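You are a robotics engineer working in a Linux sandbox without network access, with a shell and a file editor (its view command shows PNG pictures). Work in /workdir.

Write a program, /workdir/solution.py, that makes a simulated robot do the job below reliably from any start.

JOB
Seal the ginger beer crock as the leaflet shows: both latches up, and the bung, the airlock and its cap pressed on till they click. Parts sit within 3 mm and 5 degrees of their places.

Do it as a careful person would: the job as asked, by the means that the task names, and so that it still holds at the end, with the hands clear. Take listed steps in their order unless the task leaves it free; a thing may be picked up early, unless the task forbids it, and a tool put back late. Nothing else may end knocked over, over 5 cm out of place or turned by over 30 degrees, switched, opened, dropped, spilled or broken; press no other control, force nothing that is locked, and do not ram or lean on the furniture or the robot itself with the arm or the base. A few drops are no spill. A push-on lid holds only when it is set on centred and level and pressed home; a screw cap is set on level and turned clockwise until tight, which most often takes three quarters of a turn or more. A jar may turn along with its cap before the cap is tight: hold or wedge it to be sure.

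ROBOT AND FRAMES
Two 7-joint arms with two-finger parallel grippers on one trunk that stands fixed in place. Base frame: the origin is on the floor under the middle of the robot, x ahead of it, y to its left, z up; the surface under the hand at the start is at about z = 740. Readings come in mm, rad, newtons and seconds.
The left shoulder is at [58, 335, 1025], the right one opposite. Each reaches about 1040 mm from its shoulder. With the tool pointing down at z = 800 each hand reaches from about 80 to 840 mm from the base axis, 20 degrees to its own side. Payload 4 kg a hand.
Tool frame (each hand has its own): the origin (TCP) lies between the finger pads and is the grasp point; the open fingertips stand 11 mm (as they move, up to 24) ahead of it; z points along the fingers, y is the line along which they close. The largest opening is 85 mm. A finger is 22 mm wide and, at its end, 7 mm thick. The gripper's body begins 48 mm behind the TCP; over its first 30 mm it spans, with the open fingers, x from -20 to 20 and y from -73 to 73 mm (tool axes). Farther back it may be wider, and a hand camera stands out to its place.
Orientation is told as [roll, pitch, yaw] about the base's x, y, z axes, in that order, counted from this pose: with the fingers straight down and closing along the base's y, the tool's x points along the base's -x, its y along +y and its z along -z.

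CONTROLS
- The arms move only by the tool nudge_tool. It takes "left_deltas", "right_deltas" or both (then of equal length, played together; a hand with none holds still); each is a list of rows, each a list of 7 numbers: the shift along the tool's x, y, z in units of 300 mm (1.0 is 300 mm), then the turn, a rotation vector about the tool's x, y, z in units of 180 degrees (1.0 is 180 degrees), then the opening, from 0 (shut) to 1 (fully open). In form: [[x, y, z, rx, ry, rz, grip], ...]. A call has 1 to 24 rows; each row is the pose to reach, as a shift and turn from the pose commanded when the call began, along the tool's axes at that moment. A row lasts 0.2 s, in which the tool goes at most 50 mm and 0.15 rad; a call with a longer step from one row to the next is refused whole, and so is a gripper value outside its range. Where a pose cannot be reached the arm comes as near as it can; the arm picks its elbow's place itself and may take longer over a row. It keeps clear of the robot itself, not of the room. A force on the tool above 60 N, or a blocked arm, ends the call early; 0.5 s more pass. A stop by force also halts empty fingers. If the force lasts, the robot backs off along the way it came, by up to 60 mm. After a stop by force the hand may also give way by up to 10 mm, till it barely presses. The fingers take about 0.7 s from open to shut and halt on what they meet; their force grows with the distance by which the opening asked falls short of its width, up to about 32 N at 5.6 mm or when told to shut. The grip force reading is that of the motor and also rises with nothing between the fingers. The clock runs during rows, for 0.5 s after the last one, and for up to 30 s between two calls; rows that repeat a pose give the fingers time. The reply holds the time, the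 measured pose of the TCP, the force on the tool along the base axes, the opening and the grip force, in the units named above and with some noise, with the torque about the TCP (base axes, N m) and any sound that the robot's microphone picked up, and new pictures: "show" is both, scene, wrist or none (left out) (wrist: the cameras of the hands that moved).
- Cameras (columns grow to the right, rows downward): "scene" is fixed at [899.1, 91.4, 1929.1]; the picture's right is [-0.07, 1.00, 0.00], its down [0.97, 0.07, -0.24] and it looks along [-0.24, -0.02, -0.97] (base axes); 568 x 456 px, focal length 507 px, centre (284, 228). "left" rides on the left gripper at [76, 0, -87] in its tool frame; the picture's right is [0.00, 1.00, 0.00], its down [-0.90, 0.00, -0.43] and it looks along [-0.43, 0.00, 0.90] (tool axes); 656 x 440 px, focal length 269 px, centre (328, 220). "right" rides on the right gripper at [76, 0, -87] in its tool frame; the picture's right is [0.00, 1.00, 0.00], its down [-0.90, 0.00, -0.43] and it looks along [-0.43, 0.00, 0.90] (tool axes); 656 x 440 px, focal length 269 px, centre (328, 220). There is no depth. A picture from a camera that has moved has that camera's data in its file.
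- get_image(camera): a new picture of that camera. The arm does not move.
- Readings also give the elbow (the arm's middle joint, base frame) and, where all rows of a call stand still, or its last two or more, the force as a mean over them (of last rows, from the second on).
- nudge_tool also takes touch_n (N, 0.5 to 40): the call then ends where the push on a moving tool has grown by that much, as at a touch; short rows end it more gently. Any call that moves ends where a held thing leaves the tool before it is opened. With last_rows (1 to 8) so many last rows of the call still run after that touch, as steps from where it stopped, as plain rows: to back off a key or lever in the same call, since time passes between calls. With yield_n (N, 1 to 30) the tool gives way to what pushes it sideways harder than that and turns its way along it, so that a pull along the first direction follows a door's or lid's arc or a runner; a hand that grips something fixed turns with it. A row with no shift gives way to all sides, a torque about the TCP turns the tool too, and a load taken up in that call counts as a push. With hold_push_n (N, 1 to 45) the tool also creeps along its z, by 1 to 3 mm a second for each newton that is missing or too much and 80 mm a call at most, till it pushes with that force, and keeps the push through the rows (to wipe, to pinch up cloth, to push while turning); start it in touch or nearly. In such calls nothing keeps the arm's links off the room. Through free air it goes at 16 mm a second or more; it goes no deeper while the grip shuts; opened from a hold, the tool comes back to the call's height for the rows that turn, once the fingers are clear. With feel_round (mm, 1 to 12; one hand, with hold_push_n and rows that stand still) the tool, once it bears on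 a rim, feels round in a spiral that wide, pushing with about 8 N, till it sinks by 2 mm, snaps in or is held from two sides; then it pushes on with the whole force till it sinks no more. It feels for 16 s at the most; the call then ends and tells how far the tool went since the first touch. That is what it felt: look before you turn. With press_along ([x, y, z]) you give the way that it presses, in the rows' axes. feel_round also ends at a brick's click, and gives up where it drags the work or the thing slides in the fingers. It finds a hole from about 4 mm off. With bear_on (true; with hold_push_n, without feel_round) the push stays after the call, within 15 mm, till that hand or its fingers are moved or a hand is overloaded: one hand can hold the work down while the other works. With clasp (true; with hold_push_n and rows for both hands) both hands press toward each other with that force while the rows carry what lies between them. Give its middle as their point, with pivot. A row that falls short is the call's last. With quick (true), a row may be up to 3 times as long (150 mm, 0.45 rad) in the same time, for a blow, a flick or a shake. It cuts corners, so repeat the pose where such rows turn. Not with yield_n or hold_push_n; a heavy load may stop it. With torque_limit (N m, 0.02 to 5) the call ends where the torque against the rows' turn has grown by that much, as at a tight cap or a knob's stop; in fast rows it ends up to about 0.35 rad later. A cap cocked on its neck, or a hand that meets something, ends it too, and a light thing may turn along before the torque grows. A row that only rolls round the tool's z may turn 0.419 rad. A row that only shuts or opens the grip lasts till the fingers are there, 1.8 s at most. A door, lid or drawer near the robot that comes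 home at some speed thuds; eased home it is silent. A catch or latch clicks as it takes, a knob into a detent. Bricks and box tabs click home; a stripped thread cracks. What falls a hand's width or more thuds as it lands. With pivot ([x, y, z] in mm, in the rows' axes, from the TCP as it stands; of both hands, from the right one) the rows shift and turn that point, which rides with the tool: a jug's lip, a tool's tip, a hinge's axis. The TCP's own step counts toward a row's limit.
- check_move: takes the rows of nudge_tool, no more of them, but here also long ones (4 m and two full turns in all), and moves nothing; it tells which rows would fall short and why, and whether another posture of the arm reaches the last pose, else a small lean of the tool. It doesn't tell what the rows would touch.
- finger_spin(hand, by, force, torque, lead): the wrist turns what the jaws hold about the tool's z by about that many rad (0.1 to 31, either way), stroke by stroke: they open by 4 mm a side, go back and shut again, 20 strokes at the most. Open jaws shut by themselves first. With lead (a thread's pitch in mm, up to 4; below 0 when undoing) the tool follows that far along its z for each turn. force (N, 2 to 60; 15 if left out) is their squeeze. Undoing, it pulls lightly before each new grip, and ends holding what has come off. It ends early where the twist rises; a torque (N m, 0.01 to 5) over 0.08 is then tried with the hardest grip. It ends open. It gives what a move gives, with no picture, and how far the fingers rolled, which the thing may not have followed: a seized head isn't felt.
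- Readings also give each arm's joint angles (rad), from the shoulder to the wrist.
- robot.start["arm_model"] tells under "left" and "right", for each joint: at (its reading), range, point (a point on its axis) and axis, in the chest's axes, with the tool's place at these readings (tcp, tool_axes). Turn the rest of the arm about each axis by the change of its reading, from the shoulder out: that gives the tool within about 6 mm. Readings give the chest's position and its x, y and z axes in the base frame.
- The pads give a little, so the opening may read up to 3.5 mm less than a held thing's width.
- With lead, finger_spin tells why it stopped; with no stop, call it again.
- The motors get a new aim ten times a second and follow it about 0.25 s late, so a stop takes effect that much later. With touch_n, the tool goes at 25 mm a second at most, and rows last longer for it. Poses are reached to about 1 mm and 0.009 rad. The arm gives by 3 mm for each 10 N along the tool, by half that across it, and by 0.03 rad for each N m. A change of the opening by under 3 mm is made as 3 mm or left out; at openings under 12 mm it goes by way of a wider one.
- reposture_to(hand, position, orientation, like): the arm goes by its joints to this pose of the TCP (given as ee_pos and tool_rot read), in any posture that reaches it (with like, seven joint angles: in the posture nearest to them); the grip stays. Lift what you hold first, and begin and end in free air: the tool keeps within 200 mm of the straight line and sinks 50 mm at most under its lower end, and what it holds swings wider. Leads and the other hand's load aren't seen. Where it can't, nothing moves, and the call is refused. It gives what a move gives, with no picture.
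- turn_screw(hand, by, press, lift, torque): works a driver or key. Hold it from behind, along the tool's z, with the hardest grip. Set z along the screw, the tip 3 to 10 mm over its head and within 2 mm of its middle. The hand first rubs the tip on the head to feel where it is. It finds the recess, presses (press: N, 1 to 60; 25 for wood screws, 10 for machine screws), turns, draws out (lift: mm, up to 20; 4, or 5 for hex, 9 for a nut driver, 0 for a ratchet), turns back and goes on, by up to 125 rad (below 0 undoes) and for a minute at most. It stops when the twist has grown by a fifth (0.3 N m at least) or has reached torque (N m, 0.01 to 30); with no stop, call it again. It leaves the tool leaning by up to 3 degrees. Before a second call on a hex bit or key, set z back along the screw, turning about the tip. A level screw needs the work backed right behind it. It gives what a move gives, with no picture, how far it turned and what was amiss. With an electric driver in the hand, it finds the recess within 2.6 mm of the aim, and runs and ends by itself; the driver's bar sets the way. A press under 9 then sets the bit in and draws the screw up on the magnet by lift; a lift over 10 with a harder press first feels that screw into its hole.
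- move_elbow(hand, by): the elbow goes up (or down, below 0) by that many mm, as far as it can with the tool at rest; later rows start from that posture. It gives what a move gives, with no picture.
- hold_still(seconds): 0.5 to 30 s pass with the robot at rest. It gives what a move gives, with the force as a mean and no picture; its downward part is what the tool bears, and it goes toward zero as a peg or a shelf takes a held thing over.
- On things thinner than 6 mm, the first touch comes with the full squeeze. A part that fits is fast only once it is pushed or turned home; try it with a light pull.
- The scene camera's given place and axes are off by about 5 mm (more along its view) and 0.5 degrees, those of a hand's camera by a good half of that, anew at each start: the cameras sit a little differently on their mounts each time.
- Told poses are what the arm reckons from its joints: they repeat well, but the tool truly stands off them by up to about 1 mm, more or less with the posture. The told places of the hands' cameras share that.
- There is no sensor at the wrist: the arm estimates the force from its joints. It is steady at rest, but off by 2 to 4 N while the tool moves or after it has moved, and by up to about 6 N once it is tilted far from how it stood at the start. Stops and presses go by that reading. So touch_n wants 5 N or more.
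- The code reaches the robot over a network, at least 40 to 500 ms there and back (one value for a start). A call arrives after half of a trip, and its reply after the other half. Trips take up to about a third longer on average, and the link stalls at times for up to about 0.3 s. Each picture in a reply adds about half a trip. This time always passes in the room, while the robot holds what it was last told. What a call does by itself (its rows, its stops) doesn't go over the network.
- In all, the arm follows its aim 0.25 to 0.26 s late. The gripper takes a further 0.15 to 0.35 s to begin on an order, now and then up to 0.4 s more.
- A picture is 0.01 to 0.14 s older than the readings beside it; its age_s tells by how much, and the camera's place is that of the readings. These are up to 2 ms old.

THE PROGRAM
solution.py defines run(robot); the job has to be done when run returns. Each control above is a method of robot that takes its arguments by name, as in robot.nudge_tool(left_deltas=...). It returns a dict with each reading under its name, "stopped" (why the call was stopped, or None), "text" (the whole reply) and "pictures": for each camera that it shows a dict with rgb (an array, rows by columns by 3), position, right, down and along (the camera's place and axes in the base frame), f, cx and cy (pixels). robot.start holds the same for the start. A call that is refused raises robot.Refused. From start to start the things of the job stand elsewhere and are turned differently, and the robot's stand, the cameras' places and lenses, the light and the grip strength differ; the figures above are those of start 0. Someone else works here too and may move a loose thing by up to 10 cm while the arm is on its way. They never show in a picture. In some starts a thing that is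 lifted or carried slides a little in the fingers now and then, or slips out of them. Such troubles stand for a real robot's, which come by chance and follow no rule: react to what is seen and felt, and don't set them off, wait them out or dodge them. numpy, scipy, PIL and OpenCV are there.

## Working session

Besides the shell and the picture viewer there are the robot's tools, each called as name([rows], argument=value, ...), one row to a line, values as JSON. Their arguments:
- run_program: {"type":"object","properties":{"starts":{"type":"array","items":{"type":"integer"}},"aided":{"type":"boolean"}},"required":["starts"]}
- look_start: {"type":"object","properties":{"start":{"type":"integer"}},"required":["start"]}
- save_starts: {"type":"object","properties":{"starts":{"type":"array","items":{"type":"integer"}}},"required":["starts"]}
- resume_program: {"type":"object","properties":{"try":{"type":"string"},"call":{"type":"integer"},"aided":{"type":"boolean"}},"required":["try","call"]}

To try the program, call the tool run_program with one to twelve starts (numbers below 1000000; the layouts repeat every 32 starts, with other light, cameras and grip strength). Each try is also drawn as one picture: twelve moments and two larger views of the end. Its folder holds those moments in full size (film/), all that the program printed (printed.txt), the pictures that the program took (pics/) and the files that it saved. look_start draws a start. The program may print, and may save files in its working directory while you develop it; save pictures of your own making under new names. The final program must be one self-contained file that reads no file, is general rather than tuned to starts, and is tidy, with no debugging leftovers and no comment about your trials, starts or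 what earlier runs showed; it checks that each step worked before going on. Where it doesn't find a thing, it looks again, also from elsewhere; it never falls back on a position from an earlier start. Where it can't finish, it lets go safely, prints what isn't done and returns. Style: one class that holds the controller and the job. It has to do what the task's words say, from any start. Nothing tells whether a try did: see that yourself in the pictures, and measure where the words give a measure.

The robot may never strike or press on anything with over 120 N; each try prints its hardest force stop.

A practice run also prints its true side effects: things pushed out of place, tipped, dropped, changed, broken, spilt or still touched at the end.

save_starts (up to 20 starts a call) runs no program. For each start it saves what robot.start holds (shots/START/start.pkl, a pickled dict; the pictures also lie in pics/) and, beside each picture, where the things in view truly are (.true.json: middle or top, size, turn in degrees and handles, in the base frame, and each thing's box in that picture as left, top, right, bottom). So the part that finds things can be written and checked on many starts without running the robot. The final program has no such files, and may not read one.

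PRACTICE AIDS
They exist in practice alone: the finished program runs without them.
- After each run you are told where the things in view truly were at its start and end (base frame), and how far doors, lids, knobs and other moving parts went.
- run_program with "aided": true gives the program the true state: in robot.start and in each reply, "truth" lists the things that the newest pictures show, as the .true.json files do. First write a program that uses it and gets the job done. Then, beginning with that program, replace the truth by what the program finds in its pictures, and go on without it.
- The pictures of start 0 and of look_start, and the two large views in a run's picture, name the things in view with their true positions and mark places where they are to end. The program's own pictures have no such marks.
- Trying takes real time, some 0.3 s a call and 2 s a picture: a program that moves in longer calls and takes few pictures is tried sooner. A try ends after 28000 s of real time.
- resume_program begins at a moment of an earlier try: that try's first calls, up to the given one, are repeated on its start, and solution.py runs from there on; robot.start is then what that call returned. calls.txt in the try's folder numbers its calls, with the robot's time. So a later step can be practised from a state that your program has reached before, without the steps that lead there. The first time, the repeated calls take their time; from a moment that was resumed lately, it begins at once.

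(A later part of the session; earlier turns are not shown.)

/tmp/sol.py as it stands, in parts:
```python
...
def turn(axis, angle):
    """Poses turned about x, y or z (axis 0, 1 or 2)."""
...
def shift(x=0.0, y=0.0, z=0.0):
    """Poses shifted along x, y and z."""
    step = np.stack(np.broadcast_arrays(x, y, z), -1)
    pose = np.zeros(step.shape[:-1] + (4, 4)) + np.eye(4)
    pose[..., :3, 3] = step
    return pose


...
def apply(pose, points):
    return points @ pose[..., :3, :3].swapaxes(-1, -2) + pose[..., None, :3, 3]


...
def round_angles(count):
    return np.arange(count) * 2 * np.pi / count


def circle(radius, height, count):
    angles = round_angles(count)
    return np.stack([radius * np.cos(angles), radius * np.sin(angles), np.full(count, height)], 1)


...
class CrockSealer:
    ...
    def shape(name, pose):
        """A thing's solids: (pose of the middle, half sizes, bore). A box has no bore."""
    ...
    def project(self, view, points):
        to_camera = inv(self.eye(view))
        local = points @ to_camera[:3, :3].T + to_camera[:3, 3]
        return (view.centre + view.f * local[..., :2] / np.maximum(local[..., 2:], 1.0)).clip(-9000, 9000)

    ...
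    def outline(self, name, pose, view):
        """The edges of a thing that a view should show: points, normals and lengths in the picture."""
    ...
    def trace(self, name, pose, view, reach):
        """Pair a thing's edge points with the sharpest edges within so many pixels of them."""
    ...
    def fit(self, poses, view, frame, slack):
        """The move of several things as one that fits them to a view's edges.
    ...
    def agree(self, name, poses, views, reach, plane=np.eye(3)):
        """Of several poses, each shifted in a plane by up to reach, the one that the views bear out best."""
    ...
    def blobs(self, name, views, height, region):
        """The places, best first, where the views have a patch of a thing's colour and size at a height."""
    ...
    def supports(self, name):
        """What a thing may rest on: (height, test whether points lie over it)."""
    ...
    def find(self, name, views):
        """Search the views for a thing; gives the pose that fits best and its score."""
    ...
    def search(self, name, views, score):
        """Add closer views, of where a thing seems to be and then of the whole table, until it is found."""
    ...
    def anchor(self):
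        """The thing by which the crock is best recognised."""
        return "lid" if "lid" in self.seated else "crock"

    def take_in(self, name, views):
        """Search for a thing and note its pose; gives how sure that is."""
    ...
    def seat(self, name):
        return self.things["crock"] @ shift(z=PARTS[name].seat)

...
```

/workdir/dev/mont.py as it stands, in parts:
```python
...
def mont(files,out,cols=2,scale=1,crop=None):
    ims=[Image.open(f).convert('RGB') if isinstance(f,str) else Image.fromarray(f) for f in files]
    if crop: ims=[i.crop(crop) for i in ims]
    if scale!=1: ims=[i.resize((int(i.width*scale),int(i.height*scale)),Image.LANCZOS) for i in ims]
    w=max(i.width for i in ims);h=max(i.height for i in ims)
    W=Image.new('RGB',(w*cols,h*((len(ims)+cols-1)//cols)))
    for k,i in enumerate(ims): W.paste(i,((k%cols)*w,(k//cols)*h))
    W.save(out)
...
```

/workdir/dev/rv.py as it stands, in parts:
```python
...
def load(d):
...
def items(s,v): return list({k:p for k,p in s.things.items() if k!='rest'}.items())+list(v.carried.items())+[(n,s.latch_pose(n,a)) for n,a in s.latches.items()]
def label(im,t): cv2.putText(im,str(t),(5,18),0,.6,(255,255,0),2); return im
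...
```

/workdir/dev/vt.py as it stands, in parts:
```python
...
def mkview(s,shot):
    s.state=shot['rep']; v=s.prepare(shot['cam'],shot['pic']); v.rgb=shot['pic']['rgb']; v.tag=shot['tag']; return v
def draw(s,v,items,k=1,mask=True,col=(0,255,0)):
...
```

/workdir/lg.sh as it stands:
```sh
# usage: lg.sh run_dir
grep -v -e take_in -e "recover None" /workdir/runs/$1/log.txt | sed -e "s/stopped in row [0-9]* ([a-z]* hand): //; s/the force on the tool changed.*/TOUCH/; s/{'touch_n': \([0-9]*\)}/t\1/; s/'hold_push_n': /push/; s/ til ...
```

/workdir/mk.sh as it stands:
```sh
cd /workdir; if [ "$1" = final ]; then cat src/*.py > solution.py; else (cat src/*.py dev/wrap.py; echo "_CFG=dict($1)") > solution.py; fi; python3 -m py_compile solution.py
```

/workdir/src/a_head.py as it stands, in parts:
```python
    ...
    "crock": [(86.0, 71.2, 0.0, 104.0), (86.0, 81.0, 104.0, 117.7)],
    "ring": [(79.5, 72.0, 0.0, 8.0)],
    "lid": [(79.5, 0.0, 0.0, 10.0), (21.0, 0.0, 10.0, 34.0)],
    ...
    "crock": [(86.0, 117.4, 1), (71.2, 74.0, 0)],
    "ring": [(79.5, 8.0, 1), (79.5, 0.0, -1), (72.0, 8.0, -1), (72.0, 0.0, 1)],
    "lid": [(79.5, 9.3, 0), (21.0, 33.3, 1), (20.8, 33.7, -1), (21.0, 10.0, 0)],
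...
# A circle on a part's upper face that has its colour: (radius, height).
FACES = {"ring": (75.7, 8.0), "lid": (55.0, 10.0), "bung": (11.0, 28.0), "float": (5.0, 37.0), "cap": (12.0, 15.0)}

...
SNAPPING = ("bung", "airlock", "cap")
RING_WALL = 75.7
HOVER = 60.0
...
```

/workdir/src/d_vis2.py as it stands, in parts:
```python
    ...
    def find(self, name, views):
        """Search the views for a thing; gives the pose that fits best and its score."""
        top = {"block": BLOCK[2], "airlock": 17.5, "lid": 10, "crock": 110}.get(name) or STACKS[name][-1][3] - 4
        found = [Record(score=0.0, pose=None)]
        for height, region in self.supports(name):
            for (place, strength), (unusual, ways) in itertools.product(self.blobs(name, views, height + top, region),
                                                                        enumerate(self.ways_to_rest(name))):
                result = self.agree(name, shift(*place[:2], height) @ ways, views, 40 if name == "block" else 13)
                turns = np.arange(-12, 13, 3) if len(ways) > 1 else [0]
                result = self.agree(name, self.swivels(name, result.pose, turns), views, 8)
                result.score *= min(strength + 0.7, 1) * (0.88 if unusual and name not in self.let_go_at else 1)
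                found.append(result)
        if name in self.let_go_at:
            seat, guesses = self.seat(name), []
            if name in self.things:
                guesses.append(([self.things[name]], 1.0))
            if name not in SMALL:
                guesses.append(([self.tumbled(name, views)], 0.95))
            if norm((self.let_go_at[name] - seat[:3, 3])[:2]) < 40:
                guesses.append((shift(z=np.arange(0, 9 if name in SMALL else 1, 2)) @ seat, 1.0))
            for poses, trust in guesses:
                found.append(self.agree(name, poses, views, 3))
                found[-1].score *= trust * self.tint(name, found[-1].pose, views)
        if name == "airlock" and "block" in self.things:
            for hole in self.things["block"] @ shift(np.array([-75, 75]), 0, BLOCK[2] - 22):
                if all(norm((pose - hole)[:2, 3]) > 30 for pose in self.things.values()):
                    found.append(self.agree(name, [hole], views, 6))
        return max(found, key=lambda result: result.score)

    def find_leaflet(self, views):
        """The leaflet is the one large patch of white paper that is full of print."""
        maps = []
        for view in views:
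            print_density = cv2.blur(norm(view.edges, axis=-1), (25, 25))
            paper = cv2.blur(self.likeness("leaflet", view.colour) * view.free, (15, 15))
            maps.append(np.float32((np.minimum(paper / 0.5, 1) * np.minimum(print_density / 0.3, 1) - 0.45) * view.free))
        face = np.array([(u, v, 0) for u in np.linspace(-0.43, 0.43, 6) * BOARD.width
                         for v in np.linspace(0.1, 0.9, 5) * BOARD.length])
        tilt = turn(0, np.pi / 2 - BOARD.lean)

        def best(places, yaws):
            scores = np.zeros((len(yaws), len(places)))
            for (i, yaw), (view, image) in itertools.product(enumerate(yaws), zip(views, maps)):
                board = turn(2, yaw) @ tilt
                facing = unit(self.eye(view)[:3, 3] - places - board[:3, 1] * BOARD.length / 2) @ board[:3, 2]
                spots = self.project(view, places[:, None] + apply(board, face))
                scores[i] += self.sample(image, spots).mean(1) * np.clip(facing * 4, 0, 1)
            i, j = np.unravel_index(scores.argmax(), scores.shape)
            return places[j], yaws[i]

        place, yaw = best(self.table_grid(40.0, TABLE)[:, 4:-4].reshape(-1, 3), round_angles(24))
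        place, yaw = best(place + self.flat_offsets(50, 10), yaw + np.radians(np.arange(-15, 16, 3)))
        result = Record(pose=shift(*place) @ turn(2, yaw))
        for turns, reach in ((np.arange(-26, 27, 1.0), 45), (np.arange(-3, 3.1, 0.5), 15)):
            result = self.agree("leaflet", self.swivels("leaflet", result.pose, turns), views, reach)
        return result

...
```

View /workdir/m1.png

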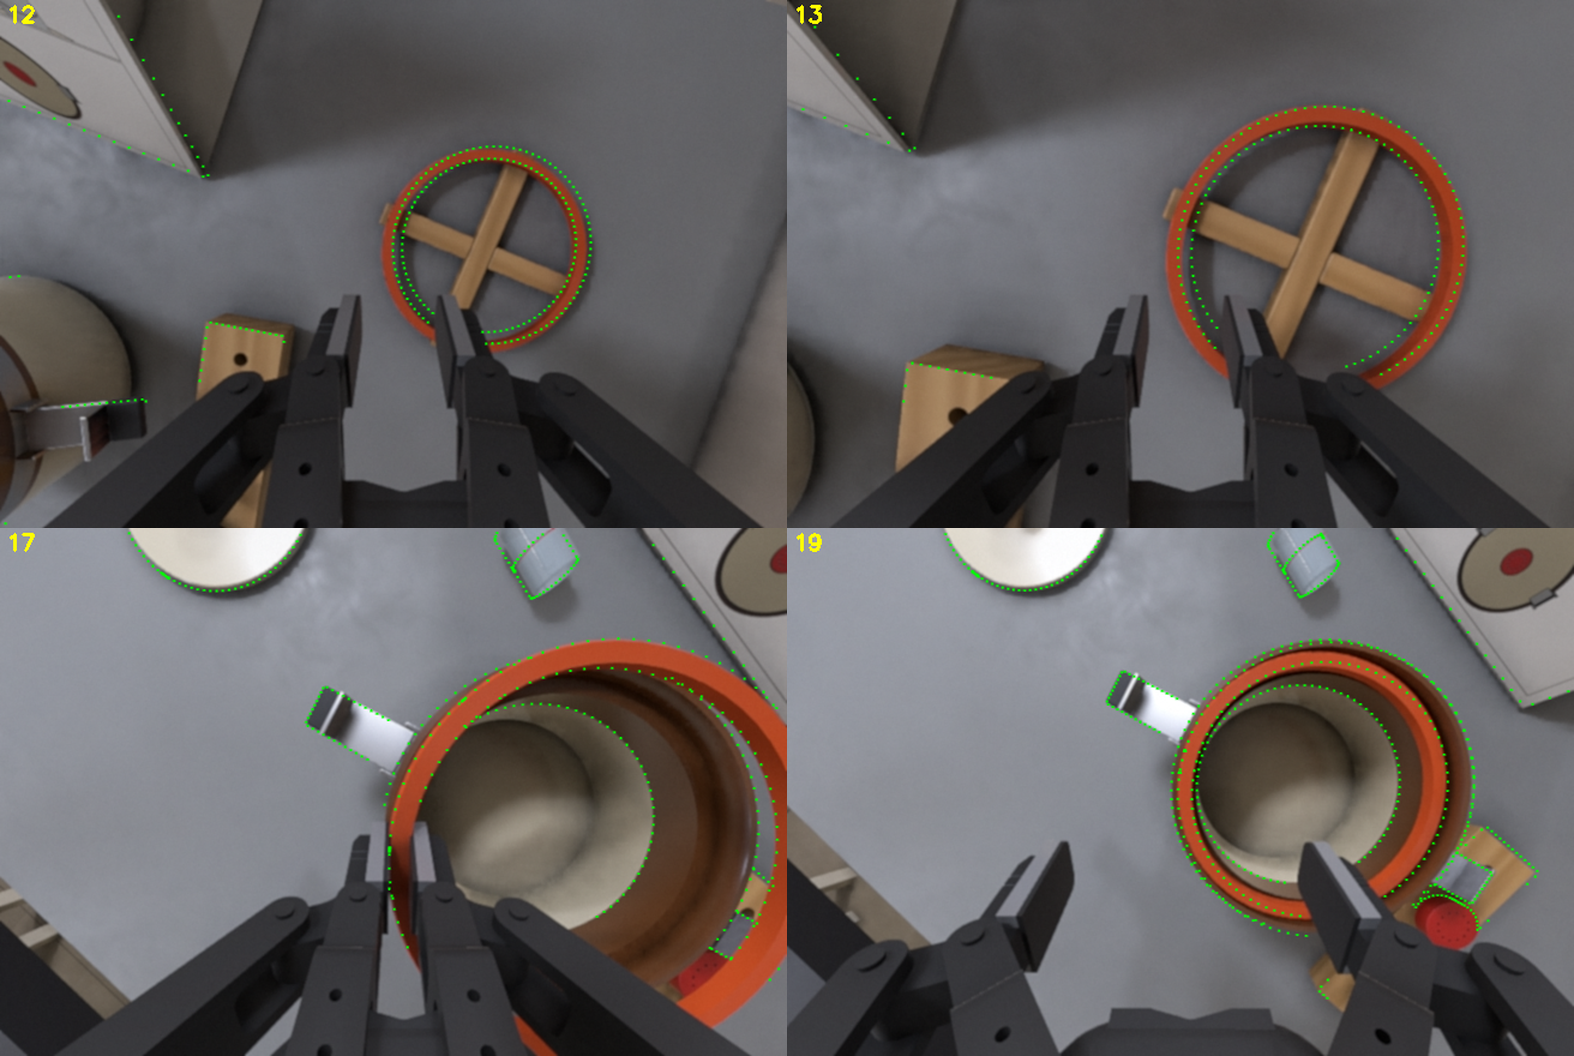

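View /workdir/m.png

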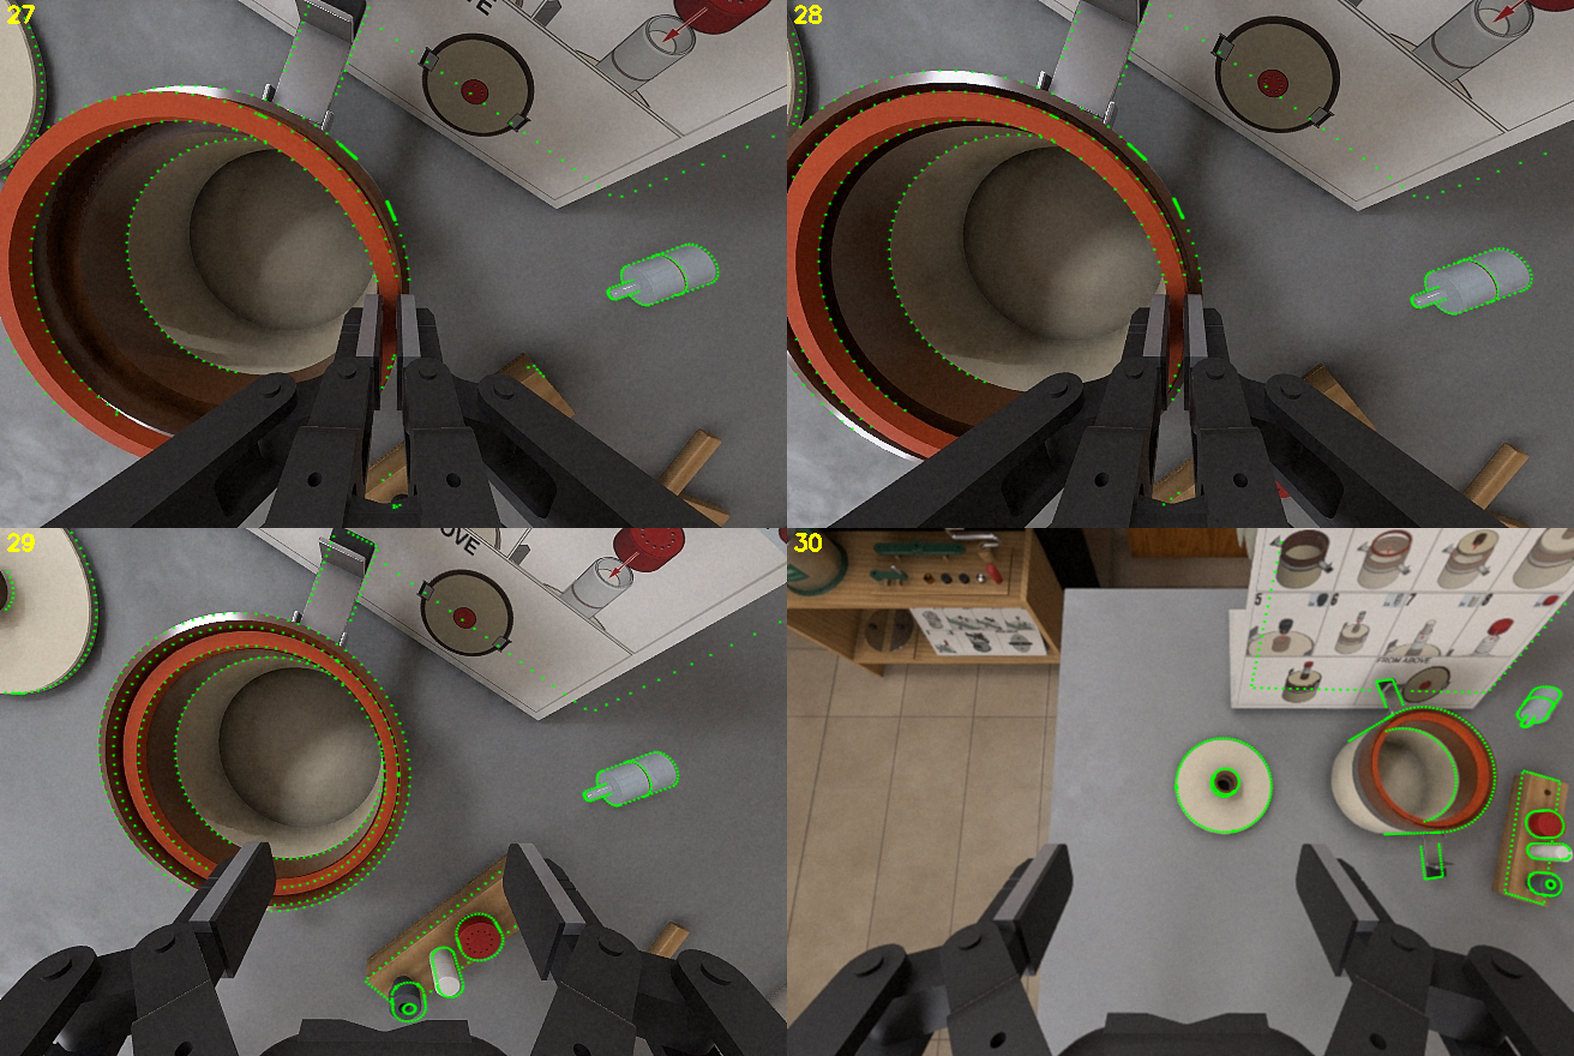

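```bash
cd /workdir; cat > t31.py <<'EOF'
# ring confirm replay
from dev.rv import *
import re
from numpy.linalg import norm
for d in sorted(sum((glob.glob('runs/'+a) for a in sys.argv[1:]),[])):
    ks=re.findall(r'#(\d+) confirm (ring|lid)',open(d+'/log.txt').read())
    if not ks: continue
    start,S=load(d[5:]); out=[]
    for k,name in ks:
        s,view=at(start,S,int(k)); 
        tilts, ways = np.radians([0, 2, 4, 6, 9, 12, 16])[:, None], m.turn(2, m.round_angles(12))
        propped = m.shift(z=m.RING_WALL * np.sin(tilts)) @ ways @ m.turn(1, tilts) @ m.inv(ways)
        found = s.agree(name, s.seat(name) @ propped.reshape(-1, 4, 4), [view], 4)
        pose = s.fit({name: found.pose}, view, found.pose, (2, 2, 1, 0.02, 0.02, 0)) @ found.pose
        t=S[int(k)]['T'][name]
        out.append(f"{name[0]} {found.score:.2f} i{found.index//12} t{np.degrees(norm(pose[:2,2])):.1f} d{np.round((pose-s.seat(name))[:3,3],1)} T {t['centre'][2]:.0f}/{t['tilt']}")
    print(d[5:],' | '.join(out))
EOF
OMP_NUM_THREADS=1 python3 t31.py '033_*' '020_*'
```

```text
020_start11 r 0.83 i0 t0.3 d[-0.6  0.3 -1.7] T 848/0 | l 0.89 i0 t0.2 d[ 0.4 -0.5 -0.4] T 869/0
020_start12 r 0.81 i0 t0.3 d[-0.3 -0.2 -1.6] T 848/0 | l 0.91 i0 t0.4 d[-0.5 -0.9 -0.6] T 869/0
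020_start15 r 0.87 i0 t0.0 d[-0.6  0.7 -1.8] T 848/0 | l 0.85 i0 t0.1 d[ 0.2 -0.3  0.1] T 869/0
020_start17 r 0.84 i0 t0.3 d[-0.3  0.1 -1.7] T 848/0 | l 0.91 i0 t0.3 d[ 0.7  0.3 -0.3] T 869/0
020_start18 r 0.85 i0 t0.8 d[-1.1  0.5 -1.4] T 848/0 | l 0.92 i0 t0.2 d[ 0.4 -1.2 -0.4] T 869/0
020_start21 r 0.85 i0 t0.3 d[-0.4 -0.3 -2.2] T 848/0 | l 0.88 i0 t0.2 d[ 0.6 -0.1 -0. ] T 869/0
020_start22 r 0.83 i0 t0.2 d[-0.1 -0.4 -2.5] T 848/0 | l 0.90 i0 t0.4 d[ 0.2 -0.  -0.1] T 869/0
020_start23 r 0.84 i0 t0.2 d[-0.5  0.4 -1.8] T 848/0 | l 0.89 i0 t0.4 d[ 0.3 -0.9  0.1] T 869/0
020_start24 r 0.88 i0 t0.4 d[-0.4 -0.7 -1.7] T 848/0 | l 0.89 i0 t0.3 d[ 0.3  0.5 -0.3] T 869/0
020_start25 r 0.88 i0 t0.5 d[ 0.   0.5 -1.5] T 848/0 | l 0.90 i0 t0.4 d[-0.3 -0.3 -0.3] T 869/0
020_start26 r 0.77 i0 t0.4 d[-3.2  1.5 -0.9] T 778/26 | l 0.66 i2 t3.8 d[-2.2 -4.7  6.1] T 861/0 | l 0.77 i1 t3.7 d[-3.5 -2.5  2.3] T 861/0 | l 0.77 i1 t3.2 d[-4.  -3.1  2.5] T 861/0 | l 0.75 i3 t5.5 d[ 0.9  1.3 11. ] T 861/0 | l 0.75 i2 t6.4 d[-4.1  0.8  4.9] T 861/0 | l 0.76 i2 t4.3 d[-4.   0.   4.1] T 861/0 | l 0.77 i1 t3.4 d[-4.  -2.6  2.2] T 861/0
020_start27 r 0.88 i0 t0.4 d[-0.4  0.4 -2.2] T 848/0 | l 0.89 i0 t0.3 d[ 0.4 -0.8 -0.5] T 869/0
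033_start76 r 0.87 i0 t4.7 d[-1.5  2.2  2.8] T 853/4
033_start77 r 0.84 i0 t0.5 d[-0.5  0.2 -2.4] T 848/0 | l 0.89 i0 t0.3 d[-0.5 -0.8 -0.5] T 869/0
033_start78 r 0.87 i0 t0.3 d[ 0.6  0.8 -1.8] T 848/0 | l 0.89 i0 t0.3 d[-0.3 -0.   0.1] T 869/0
033_start79 r 0.88 i1 t1.4 d[0.2 1.8 1. ] T 848/0 | l 0.86 i0 t0.1 d[ 0.  -0.5  0.1] T 869/0
033_start80 r 0.85 i0 t0.3 d[ 0.5  0.9 -1.7] T 848/0 | l 0.91 i0 t0.5 d[-0.1  0.  -0.6] T 869/0
033_start81 r 0.79 i1 t2.9 d[0.2 1.  1.6] T 848/180
033_start82 r 0.81 i0 t0.1 d[-0.4 -0.1 -2.3] T 848/0 | l 0.90 i0 t0.2 d[ 0.4  0.8 -0.5] T 869/0
033_start83 r 0.87 i0 t0.1 d[ 0.2  0.  -2. ] T 848/0 | l 0.89 i0 t0.5 d[-0.3  0.  -0.1] T 869/0
033_start84 r 0.80 i0 t0.2 d[-0.8 -0.5 -2. ] T 848/0 | l 0.88 i0 t0.4 d[-0.7  0.1 -0.5] T 869/0
033_start85 r 0.89 i0 t0.5 d[-0.9 -0.6 -1.2] T 848/0 | l 0.85 i0 t0.3 d[ 0.3 -0.3 -0.4] T 869/0
033_start86 r 0.88 i0 t0.6 d[-0.6 -0.2 -1.5] T 848/0 | l 0.89 i0 t0.1 d[ 1.2 -0.3 -0.1] T 869/0
033_start87 r 0.82 i0 t0.6 d[-0.1  0.4 -1.3] T 848/0 | l 0.86 i0 t0.5 d[ 0.1 -0.  -0.7] T 869/0
```

```bash
cd /workdir; cat > t32.py <<'EOF'
from dev.rv import *
I=[]
for d,k,box in [('033_start81',29,(70,60,360,330)),('033_start78',None,None),('033_start81',16,None),('033_start81',25,None)]:
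    start,S=load(d)
    if k is None:
        import re; k=int(re.search(r'#(\d+) confirm ring',open('runs/'+d+'/log.txt').read())[1])
    s,v=at(start,S,k)
    pose=v.carried.get('ring',s.seat('ring'))
    P=s.project(v,m.apply(pose,m.circle(88,4,36))); x0,y0=np.maximum(P.min(0),0).astype(int); x1,y1=np.minimum(P.max(0),[656,440]).astype(int)
    im=np.ascontiguousarray(S[k]['pic']['rgb'][y0:y1,x0:x1]); f=780/max(im.shape[:2]); im=cv2.resize(im,None,fx=f,fy=f,interpolation=cv2.INTER_CUBIC)
    o=s.outline('ring',pose,v)
    for p in s.project(v,o.points)[::2]: cv2.circle(im,tuple(((p-[x0,y0]+.5)*f).astype(int).tolist()),1,(0,255,0),-1)
    c=np.zeros((780,780,3),np.uint8); c[:im.shape[0],:im.shape[1]]=im[:780,:780]; I.append(label(c,f'{d} {k}'))
mont(I,'m.png',2,1)
EOF
OMP_NUM_THREADS=1 python3 t32.py
```

```text
(no output)
```

View /workdir/m.png

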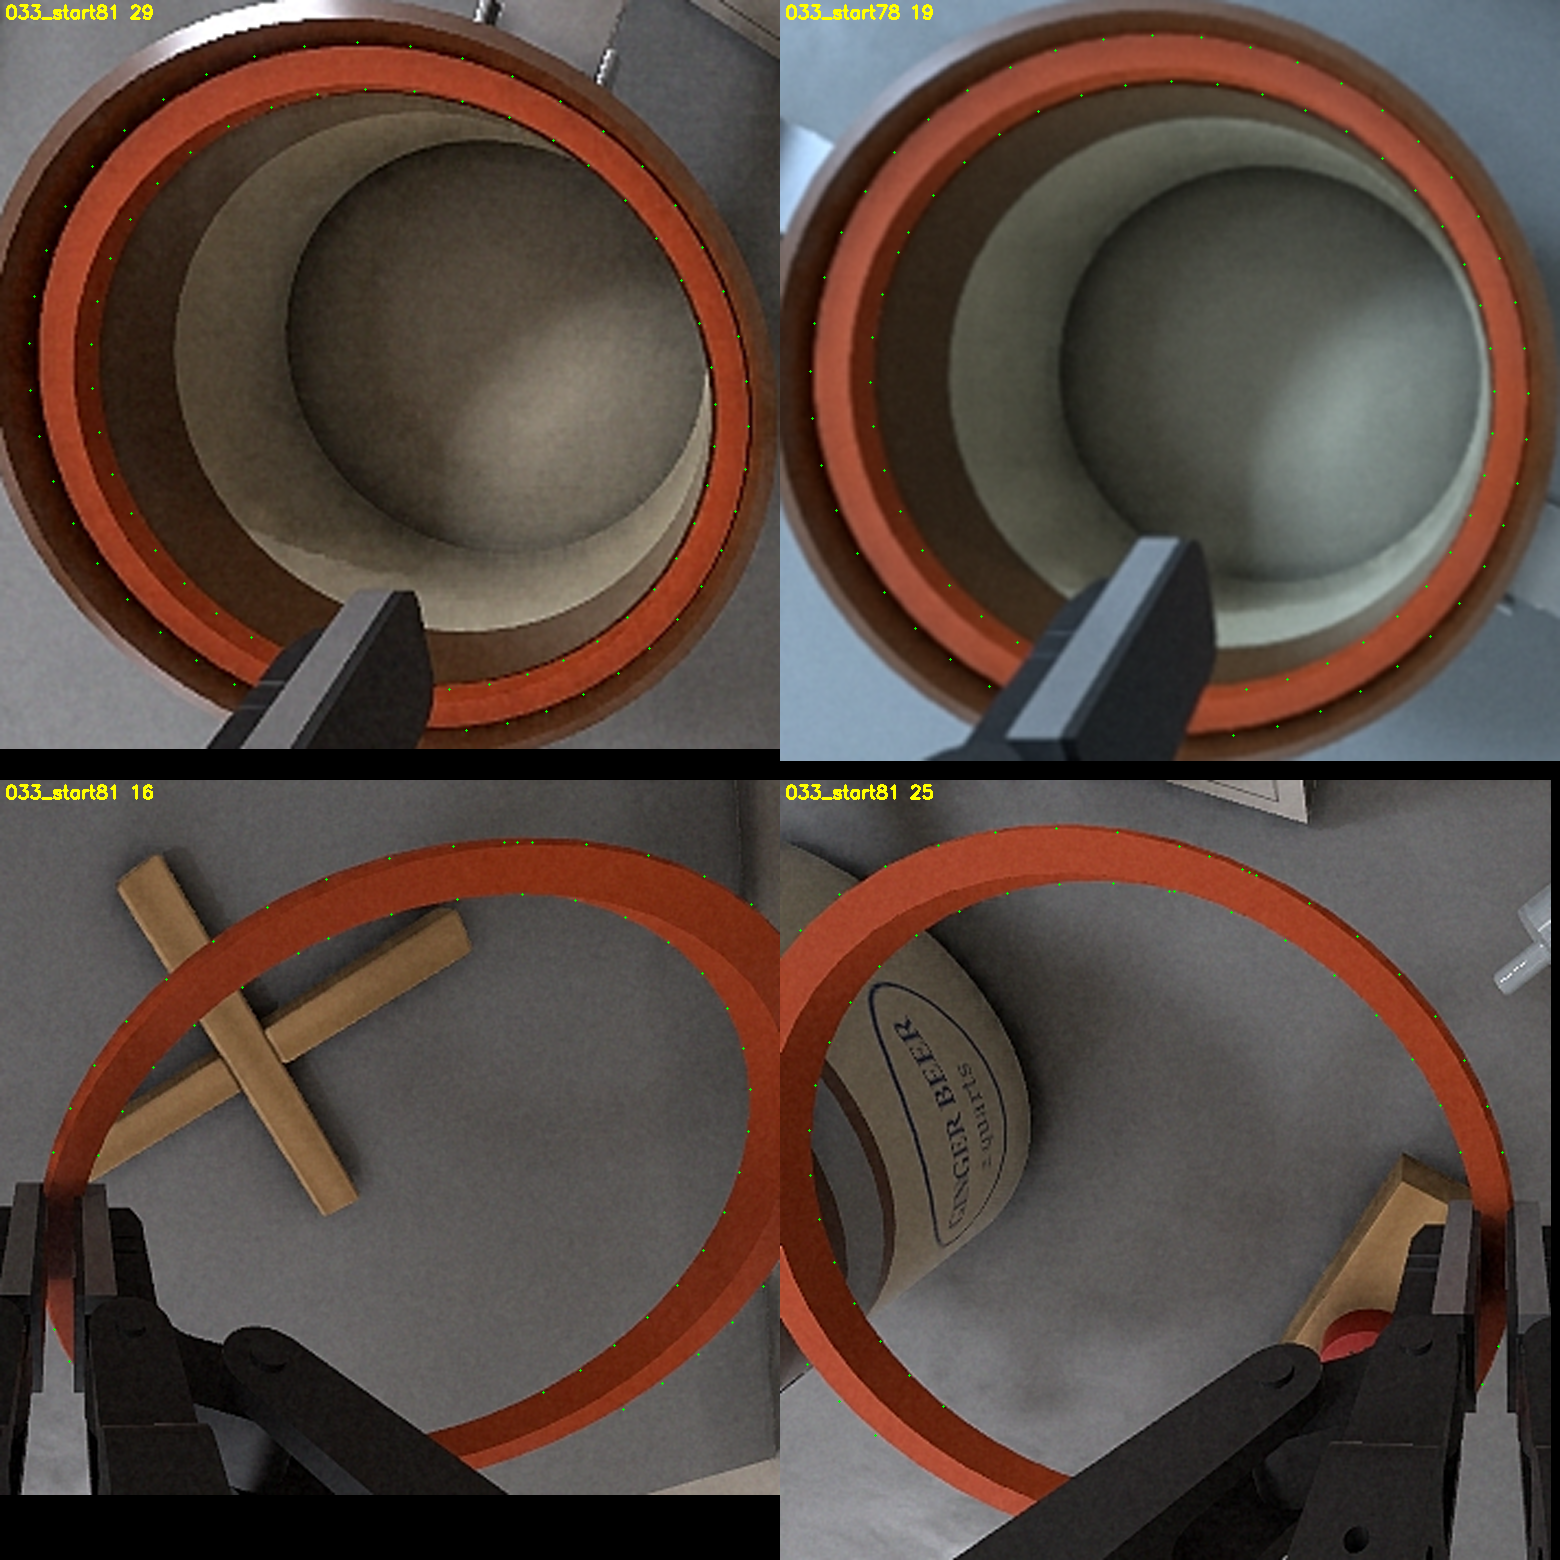

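```bash
cd /workdir; cat > t33.py <<'EOF'
# ring dims from seated views and views on the rest
from dev.rv import *
import re
from scipy.optimize import least_squares
res={}
for d in sorted(sum((glob.glob('runs/'+a) for a in sys.argv[1:]),[])):
    L=open(d+'/log.txt').read()
    ks=[(int(k),844) for k in re.findall(r'#(\d+) confirm ring',L)[:1]]+[(int(k),752) for k in re.findall(r'#(\d+) locate ring',L)[:2]]
    start,S=load(d[5:]); out=[]
    for k,z in ks:
        t=S[k]['T']['ring']
        if abs(t['centre'][2]-4-z)>1: continue
        s,view=at(start,S,k); s.things.pop('ring',None)
        pose=s.agree('ring',[m.shift(*t['centre'][:2],z)],[view],4).pose
        x=np.zeros(4)
        for it in range(3):
            tr=s.trace('ring',m.shift(x[0],x[1])@pose,view,2.5)
            r=np.hypot(*tr.points[:,:2].T); outer=r>76
            def f(x):
                p=tr.points.copy(); p[:,:2]*=(1+np.where(outer,x[2],x[3])/r)[:,None]
                return ((s.project(view,m.apply(m.shift(x[0],x[1])@pose,p))-tr.spots)*tr.normals).sum(1)
            x=least_squares(f,x,loss='soft_l1',f_scale=.5).x
        res.setdefault(z,[]).append(x[2:])
for z,v in res.items(): print(z,len(v),np.median(v,0).round(2),np.std(v,0).round(2))
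EOF
OMP_NUM_THREADS=1 python3 t33.py '033_*' '020_*'
```

```text
844 22 [-0.7  -0.51] [0.11 0.17]
752 48 [-0.45 -0.37] [0.2  0.16]
```

```bash
cd /workdir; cat > /tmp/e1.py <<'EOF'
from dev.ed import *
rep('"ring": [(79.5, 72.0, 0.0, 8.0)],','"ring": [(79.0, 71.5, 0.0, 8.0)],')
rep('"ring": [(79.5, 8.0, 1), (79.5, 0.0, -1), (72.0, 8.0, -1), (72.0, 0.0, 1)],','"ring": [(78.9, 8.0, 1), (78.9, 0.0, -1), (71.55, 8.0, 0), (71.55, 0.0, 1)],')
rep('"ring": (75.7, 8.0)','"ring": (75.25, 8.0)')
rep('RING_WALL = 75.7','RING_WALL = 75.25')
EOF
PYTHONPATH=. python3 /tmp/e1.py; sh mk.sh ""; OMP_NUM_THREADS=1 python3 t31.py '033_*' '020_*' | cut -d'|' -f1
```

```text
020_start11 r 0.80 i0 t0.3 d[-0.8  1.  -0.5] T 848/0 
020_start12 r 0.84 i0 t0.6 d[-0.3 -0.2 -0.1] T 848/0 
020_start15 r 0.88 i0 t0.2 d[-0.1  0.9 -0.4] T 848/0 
020_start17 r 0.77 i0 t0.6 d[ 0.   0.8 -0.2] T 848/0 
020_start18 r 0.85 i0 t0.4 d[-0.   1.  -1.3] T 848/0 
020_start21 r 0.81 i0 t0.3 d[-0.7  0.3 -0.9] T 848/0 
020_start22 r 0.82 i0 t0.1 d[-0.7  0.  -0.9] T 848/0 
020_start23 r 0.80 i0 t0.3 d[-0.7  1.1 -0.2] T 848/0 
020_start24 r 0.86 i0 t0.5 d[-0.9 -0.5 -0.3] T 848/0 
020_start25 r 0.89 i0 t0.1 d[0.5 0.2 0.1] T 848/0 
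020_start26 r 0.70 i0 t2.5 d[-4.3  0.4  0.6] T 778/26 
020_start27 r 0.85 i0 t0.2 d[-0.5  1.  -0.8] T 848/0 
033_start76 r 0.87 i1 t4.7 d[-1.7  2.3  3.8] T 853/4
033_start77 r 0.79 i0 t0.5 d[-0.9  0.8 -0.8] T 848/0 
033_start78 r 0.89 i0 t0.8 d[ 1.   0.6 -0.2] T 848/0 
033_start79 r 0.88 i0 t0.1 d[ 0.3  0.9 -0.6] T 848/0 
033_start80 r 0.87 i0 t0.9 d[0.6 0.7 0.1] T 848/0 
033_start81 r 0.82 i0 t0.3 d[ 0.5 -0.4 -0.7] T 848/180
033_start82 r 0.79 i0 t0.3 d[-0.5  0.5 -1. ] T 848/0 
033_start83 r 0.85 i0 t0.3 d[ 0.6  0.5 -0.6] T 848/0 
033_start84 r 0.76 i0 t0.5 d[-0.7  0.1 -0.9] T 848/0 
033_start85 r 0.84 i0 t0.2 d[-0.7 -0.1  0.2] T 848/0 
033_start86 r 0.85 i0 t0.4 d[-0.3  0.5 -0.5] T 848/0 
033_start87 r 0.84 i0 t0.8 d[ 0.1  0.  -0. ] T 848/0 
```

```bash
cd /workdir; cat > t34.py <<'EOF'
from dev.rv import *
for d,ks in [('033_start76',[20,21,22]),('033_start81',[30,31,32])]:
    start,S=load(d); s,_=at(start,S,ks[-1]); V=[mkview(s,S[k]) for k in ks]; print([S[k]['cam'] for k in ks],S[ks[-1]]['T']['crock']['centre'])
    for n in ("lid", "ring", "block", "cap", "float", "bung", "airlock"): s.things.pop(n,None)
    h,region=s.supports('crock')[0]
    for p,st in s.blobs('crock',V,850,region):
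        r=s.agree('crock',[m.shift(*p[:2],740)],V,13); print(p,round(st,2),round(r.score,2),r.pose[:2,3].round())
    print('true',s.agree('crock',[m.shift(*S[ks[-1]]['T']['crock']['centre'][:2],740)],V,3).score)
EOF
OMP_NUM_THREADS=1 python3 t34.py; ls t*.py | tr '\n' ' '; grep -l find_leaflet t*.py
```

```text
['left', 'right', 'scene'] [654.0, -21.0, 799.0]
[640. -48. 850.] 0.17 0.43 [652. -45.]
true 0.5892272540509919
['left', 'right', 'scene'] [629.0, -55.0, 799.0]
[612. -16. 850.] 0.19 0.36 [615. -29.]
true 0.6954288274006951
t1.py t10.py t11.py t12.py t13.py t14.py t15.py t16.py t17.py t18.py t19.py t2.py t20.py t21.py t22.py t23.py t24.py t25.py t26.py t27.py t28.py t29.py t3.py t30.py t31.py t32.py t33.py t34.py t4.py t5.py t6.py t7.py t8.py t9.py t11.py
t13.py
t9.py
```

```bash
cd /workdir; cat > /tmp/e1.py <<'EOF'
from dev.ed import *
rep('''views, 40 if name == "block" else 13)
''','''views, reach)
''')
rep('''        found = [Record(score=0.0, pose=None)]
        for height''','''        reach = 40 if name in ("block", "crock") else 13
        found = [self.agree(name, [self.things[name]], views, 6) if name == self.anchor() and name in self.things
                 else Record(score=0.0, pose=None)]
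        for height''')
EOF
PYTHONPATH=. python3 /tmp/e1.py; sh mk.sh ""; cat > t34.py <<'EOF'
# crock find in all recorded surveys, without its earlier pose; ring support in the first
from dev.rv import *
for d in sorted(sum((glob.glob('runs/'+a) for a in sys.argv[1:]),[])):
    start,S=load(d[5:]); out=[]; cams=[x['cam'] for x in S]; n=0
    for i in range(len(S)-2):
        if cams[i:i+3]!=['left','right','scene'] or 'lid' in S[i]['snap']['seated'] or n>2: continue
        first='crock' not in S[i]['snap']['things']
        if first and i<3: continue
        n+=1
        s,_=at(start,S,i+2); V=[mkview(s,S[k]) for k in range(0 if first else i,i+3)]
        if first: s.take_in('leaflet',V)
        for k in ("lid", "ring", "block", "cap", "float", "bung", "airlock","crock"): s.things.pop(k,None)
        s.latches={}
        r=s.find('crock',V); out.append(f"{r.score:.2f} {(r.pose[:2,3]-S[i+2]['T']['crock']['centre'][:2]).round()}")
    print(d[5:],' | '.join(out))
EOF
OMP_NUM_THREADS=1 python3 t34.py '033_*' '020_*' | paste - -; cat t13.py
```

```text
020_start11 0.73 [ 2. -2.]	020_start12 0.77 [-0. -2.] | 0.63 [-1. -1.] | 0.63 [-1. -1.]
020_start15 0.74 [-3. -4.]	020_start17 0.72 [1. 1.]
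020_start18 0.70 [-1.  2.]	020_start21 0.76 [ 3. -2.]
020_start22 0.74 [-2. -4.]	020_start23 0.74 [-2.  0.] | 0.63 [-0.  1.]
020_start24 0.78 [ 2. -2.]	020_start25 0.66 [-7. -4.]
020_start26 0.81 [5. 1.] | 0.76 [4. 1.] | 0.45 [3. 1.]	020_start27 0.70 [-6. -0.]
033_start76 0.66 [-3.  5.] | 0.61 [-4.  9.] | 0.60 [-3.  7.]	033_start77 0.80 [ 1. -1.]
033_start78 0.77 [-1.  2.]	033_start79 0.82 [-1. -2.]
033_start80 0.58 [7. 3.]	033_start81 0.67 [ 3. -5.] | 0.65 [ 3. -6.] | 0.63 [ 2. -6.]
033_start82 0.78 [-2.  0.]	033_start83 0.73 [ 3. -2.]
033_start84 0.50 [-14.  10.] | 0.54 [-13.   9.]	033_start85 0.74 [ 5. -3.]
033_start86 0.73 [ 0. -3.]	033_start87 0.74 [-0. -4.]
from dev.vt import *
m=load_sol()
def setup(st):
    start,S=survey(st); T=S[0]['T']; P=poses(m,T); s=make(m,start)
    try: s.things,s.latches=pickle.load(open(f'/tmp/th{st}.pkl','rb'))
    except FileNotFoundError:
        V=[mkview(s,x) for x in S if x['tag']!='park' or x['cam']=='scene']
        s.things['leaflet']=s.find_leaflet(V).pose
        for n in P:
            if n!='leaflet': s.things[n]=P[n]
        s.find_latches(V,5); pickle.dump((s.things,s.latches),open(f'/tmp/th{st}.pkl','wb'))
    s.state=S[-1]['rep']; s.surveyed=True; s.parked={h:s.joints(h) for h in m.HANDS}
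    return s,S
def seat(s,ns):
    for n in ns:
        if n in m.LATCHES: s.latches[n]=0
        else: s.things[n]=s.things['crock']@m.shift(z=m.PARTS[n].seat); s.seated.append(n)
if __name__=='__main__':
  I=[]
  for st in (34,35,36,40,44,47,49,52,53,61,62,63):
    s,S=setup(st); seat(s,m.STEPS[:5]); pose=s.things['airlock']
    leans=np.radians([20,32,45,58,72,90,105,120,135,150]); leans=np.union1d(leans,-leans)
    G=s.grips('airlock',leans,True); tools=s.approaches(pose@m.turn(2,m.round_angles(2))@G[:,None])
    print(st,pose[:2,3].round(),np.degrees(np.arctan2(pose[1,2],pose[0,2])).round())
    for h in m.HANDS:
        c,_=s.rate(h,tools,57,skip=('airlock',)); p,_=s.rate(h,s.placings('airlock',G),57,skip=('airlock',))
        print('   ',h[0],'pick',' '.join('%d:%.0f'%(round(np.degrees(l)),x) for l,x in zip(leans,c.min(1)) if x<99),' place',' '.join('%d'%round(np.degrees(l)) for l,x in zip(leans,p.min(1)) if x<99))
    I.append([x for x in S if x['tag']=='out'][1]['pic']['rgb'][:330])
  mont(I,'m.png',3,.8)
```

```bash
cd /workdir; sh lg.sh 033_start84 | head -24 | cut -c1-110; cat > t35.py <<'EOF'
from dev.rv import *
I=[]
for d,ks in [('033_start84',[3,4,5]),('033_start81',[3,4,5])]:
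    start,S=load(d); s,_=at(start,S,7)
    s.mount={}
    for k in ks:
        v=mkview(s,S[k]); im=draw(s,v,items(s,v),mask=False); I.append(label(cv2.resize(im,(656,440)),f'{d} {k}'))
mont(I,'m.png',3,.9)
EOF
OMP_NUM_THREADS=1 python3 t35.py; grep "take_in leaf" runs/033_*/log.txt | cut -c6-16,25-
```

```text
[0 t0] ===== ring cpu 0
[23 t50] #6 locate crock 0.88 640.4 22.7 740.0 err -0.6 0.7 -0.1
[23 t50] #7 locate crock 0.86 640.1 23.1 740.0 err -0.9 1.1 -0.1
[23 t50] #8 locate crock 0.82 640.2 23.4 740.0 err -0.8 1.4 -0.1
[23 t50] #9 locate crock 0.81 640.4 24.0 740.0 err -0.6 2.0 -0.1
[23 t50] #10 locate crock 0.86 639.8 23.2 740.0 err -1.2 1.2 -0.1
[23 t50] #11 locate crock 0.89 640.0 22.4 740.0 err -1.0 0.4 -0.1
[23 t50] calibrate right -1.1 1.4 3.5 0.09 -0.21 0.15 dz 0.5 err -0.6 1.1 -0.1
[23 t50] pick ring right cost 13.8 lean 0 open 30
[26 t58] #12 locate ring 0.58 614.5 -412.3 740.0 err -1.5 -4.3 -12.0
[28 t60] #13 locate ring 0.48 614.3 -414.2 740.0 err -1.7 -6.2 -12.0
[30 t63]    r t12 [634.6, -340.6, 775.1] F [0, 0, 1] w 30.4  TOUCH
[39 t78] pick ring right cost 14.0 lean 0 open 30
[42 t88] #17 locate ring 0.61 619.1 -413.2 740.0 err 1.1 -5.2 -12.0
[44 t89] #18 locate ring 0.48 619.5 -414.8 740.0 err 1.5 -6.8 -12.0
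[46 t92]    r t12 [599.8, -341.8, 764.0] F [0, 0, -1] w 30.4  
[48 t94] #19 hold ring 0.69 d -3.4 -0.4 -11.4 w 6.4 err -0.9 -0.5 -0.6 tilt 0.3/0 true -2.2 75.1 9.1
[51 t97] #20 hold ring 0.92 d 0.4 -0.2 0.2 w 6.1 err -0.3 0.0 -0.5 tilt 0.4/0 true -2.4 75.3 9.4
[53 t100] #21 hold ring 0.84 d 0.0 0.3 -0.5 w 6.1 err 0.8 -0.2 0.5 tilt 3.9/3 true -2.7 74.7 10.0
[53 t100] #21 locate crock 0.81 641.2 22.2 740.0 err 0.2 0.2 -0.1
[56 t103] #22 hold ring 0.90 d 0.7 -0.2 0.0 w 6.1 err 0.1 0.6 -0.0 tilt 3.7/3 true -2.6 75.4 9.5
[56 t103] #22 locate crock 0.85 641.2 22.3 740.0 err 0.2 0.3 -0.1
[58 t106]    r t7 [568.9, 43.5, 883.5] F [1, 0, 0] w 6.1  
[59 t106] #23 locate crock 0.80 641.4 22.1 740.0 err 0.4 0.1 -0.1
033_start76:[9 t27] take_in leaflet 0.77 876 82 740 
033_start77:[9 t25] take_in leaflet 0.80 851 71 740 
033_start78:[9 t24] take_in leaflet 0.82 842 -6 740 
033_start79:[9 t27] take_in leaflet 0.80 799 -80 740 
033_start80:[9 t25] take_in leaflet 0.71 883 -1 740 
033_start81:[10 t24] take_in leaflet 0.36 782 -73 740 
033_start81:[12 t37] take_in leaflet 0.43 796 -56 740 
033_start82:[9 t24] take_in leaflet 0.83 899 -44 740 
033_start83:[9 t25] take_in leaflet 0.80 795 -12 740 
033_start84:[10 t25] take_in leaflet 0.63 835 -22 740 
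033_start85:[9 t26] take_in leaflet 0.80 856 69 740 
033_start86:[10 t24] take_in leaflet 0.78 848 -183 740 
033_start87:[10 t25] take_in leaflet 0.82 794 18 740 
```

View /workdir/m.png

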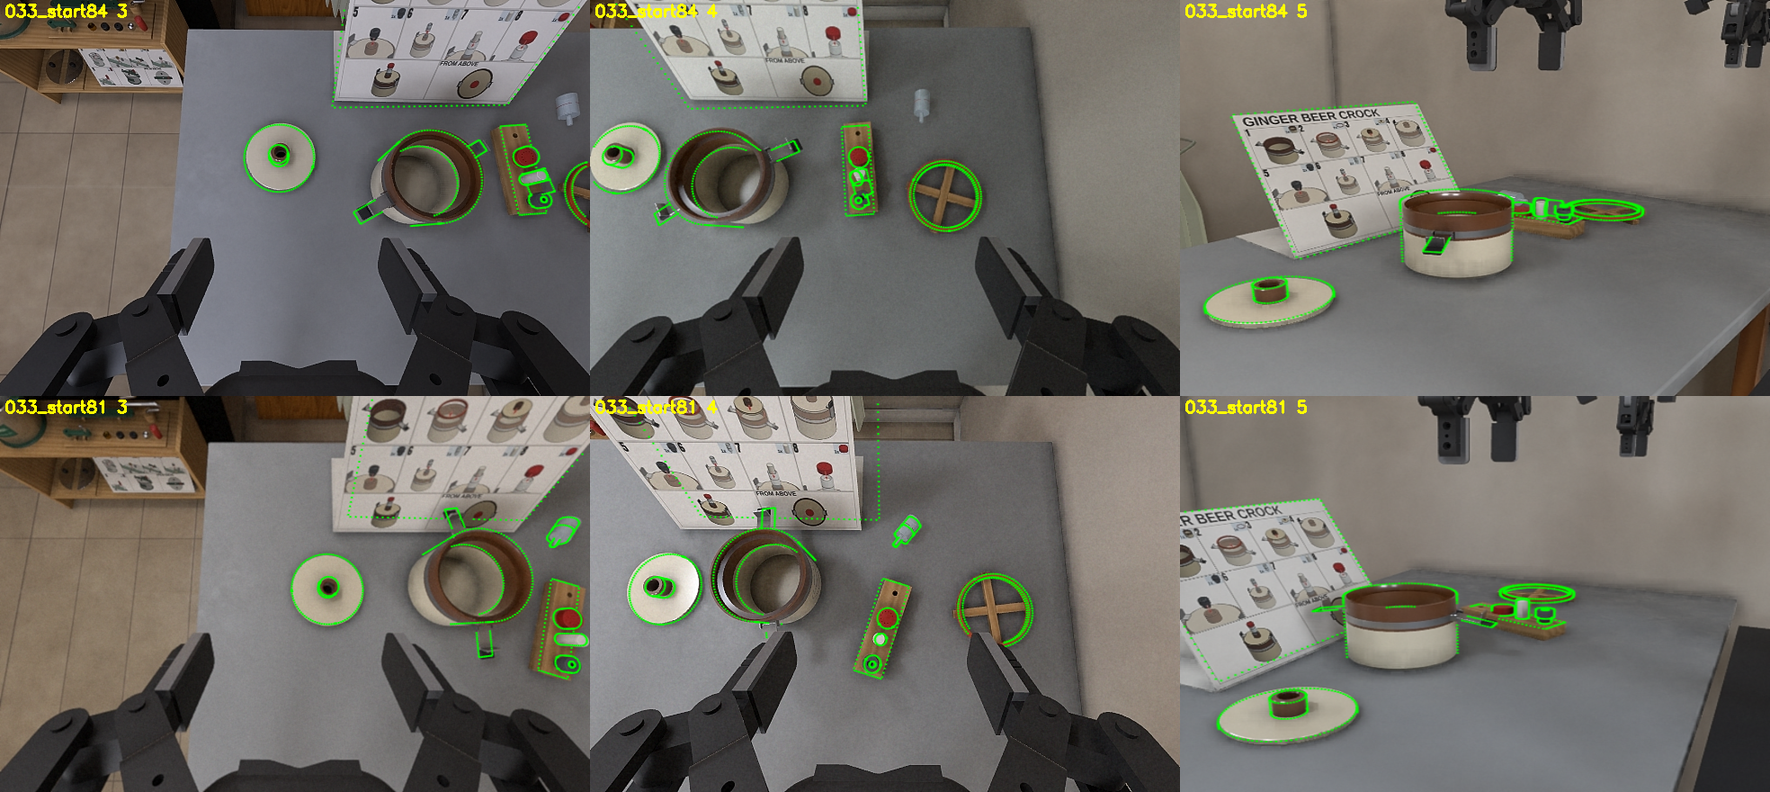

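```bash
cd /workdir; cat > t36.py <<'EOF'
# first survey replay: scores and errors of everything
from dev.rv import *
from multiprocessing import Pool
def one(d):
    try: start,S=load(d[5:])
    except Exception as e: return None
    cams=[x['cam'] for x in S]
    if cams[3:6]!=['left','right','scene'] or S[5]['snap']['things']: return None
    s,_=at(start,S,5); s.mount={}; V=[mkview(s,S[k]) for k in range(6)]
    T={}
    for k in range(6): T.update(S[k]['T'])
    out={}
    for n in ("leaflet","crock","lid", "ring", "block", "cap", "float", "bung", "airlock"):
        sc=s.take_in(n,V); e=None
        if n in T and n in s.things:
            e=(mid(n,s.things[n]) if n!='block' else s.things[n][:3,3]+[0,0,14.5])-T[n]['centre']
        out[n]=(sc,e)
    return d,out
if __name__=='__main__':
    D=sorted(sum((glob.glob('runs/'+a) for a in sys.argv[1:]),[]))
    R=[r for r in Pool(2).map(one,D,1) if r]; print(len(R))
    for n in R[0][1]:
        sc=np.array([r[1][n][0] for r in R]); E=np.array([np.linalg.norm(r[1][n][1]) if r[1][n][1] is not None else 0 for r in R])
        print(n,'score med %.2f err med %.1f'%(np.median(sc),np.median(E)),' '.join(f"{R[i][0][5:8]}/{R[i][0][14:]}:{sc[i]:.2f},{E[i]:.0f}" for i in range(len(R)) if sc[i]<(.6 if n=='leaflet' else .45) or E[i]>9))
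EOF
ls runs | cut -c1-3 | uniq -c | awk '$1>3' | tr '\n' ' '; time OMP_NUM_THREADS=1 python3 t36.py '033_*' '020_*' '01[0-9]_*'
```

```text
     12 012      12 013       8 014       4 015       4 017       8 018       8 019      12 020       6 022      12 033 multiprocessing.pool.RemoteTraceback: 
"""
Traceback (most recent call last):
  File "/workdir/t36.py", line 16, in one
    e=(mid(n,s.things[n]) if n!='block' else s.things[n][:3,3]+[0,0,14.5])-T[n]['centre']
       ~~~^^^^^^^^^^^^^^^
  File "/workdir/dev/rv.py", line 25, in mid
    def mid(n,p): return (p@[0,0,m.STACKS[n][-1][3]/2,1])[:3]
                                 ~~~~~~~~^^^
KeyError: 'leaflet'
"""

The above exception was the direct cause of the following exception:

Traceback (most recent call last):
  File "/workdir/t36.py", line 21, in <module>
    R=[r for r in Pool(2).map(one,D,1) if r]; print(len(R))
                  ~~~~~~~~~~~^^^^^^^^^
KeyError: 'leaflet'

real	4m10.680s
user	8m5.156s
sys	0m1.598s
```

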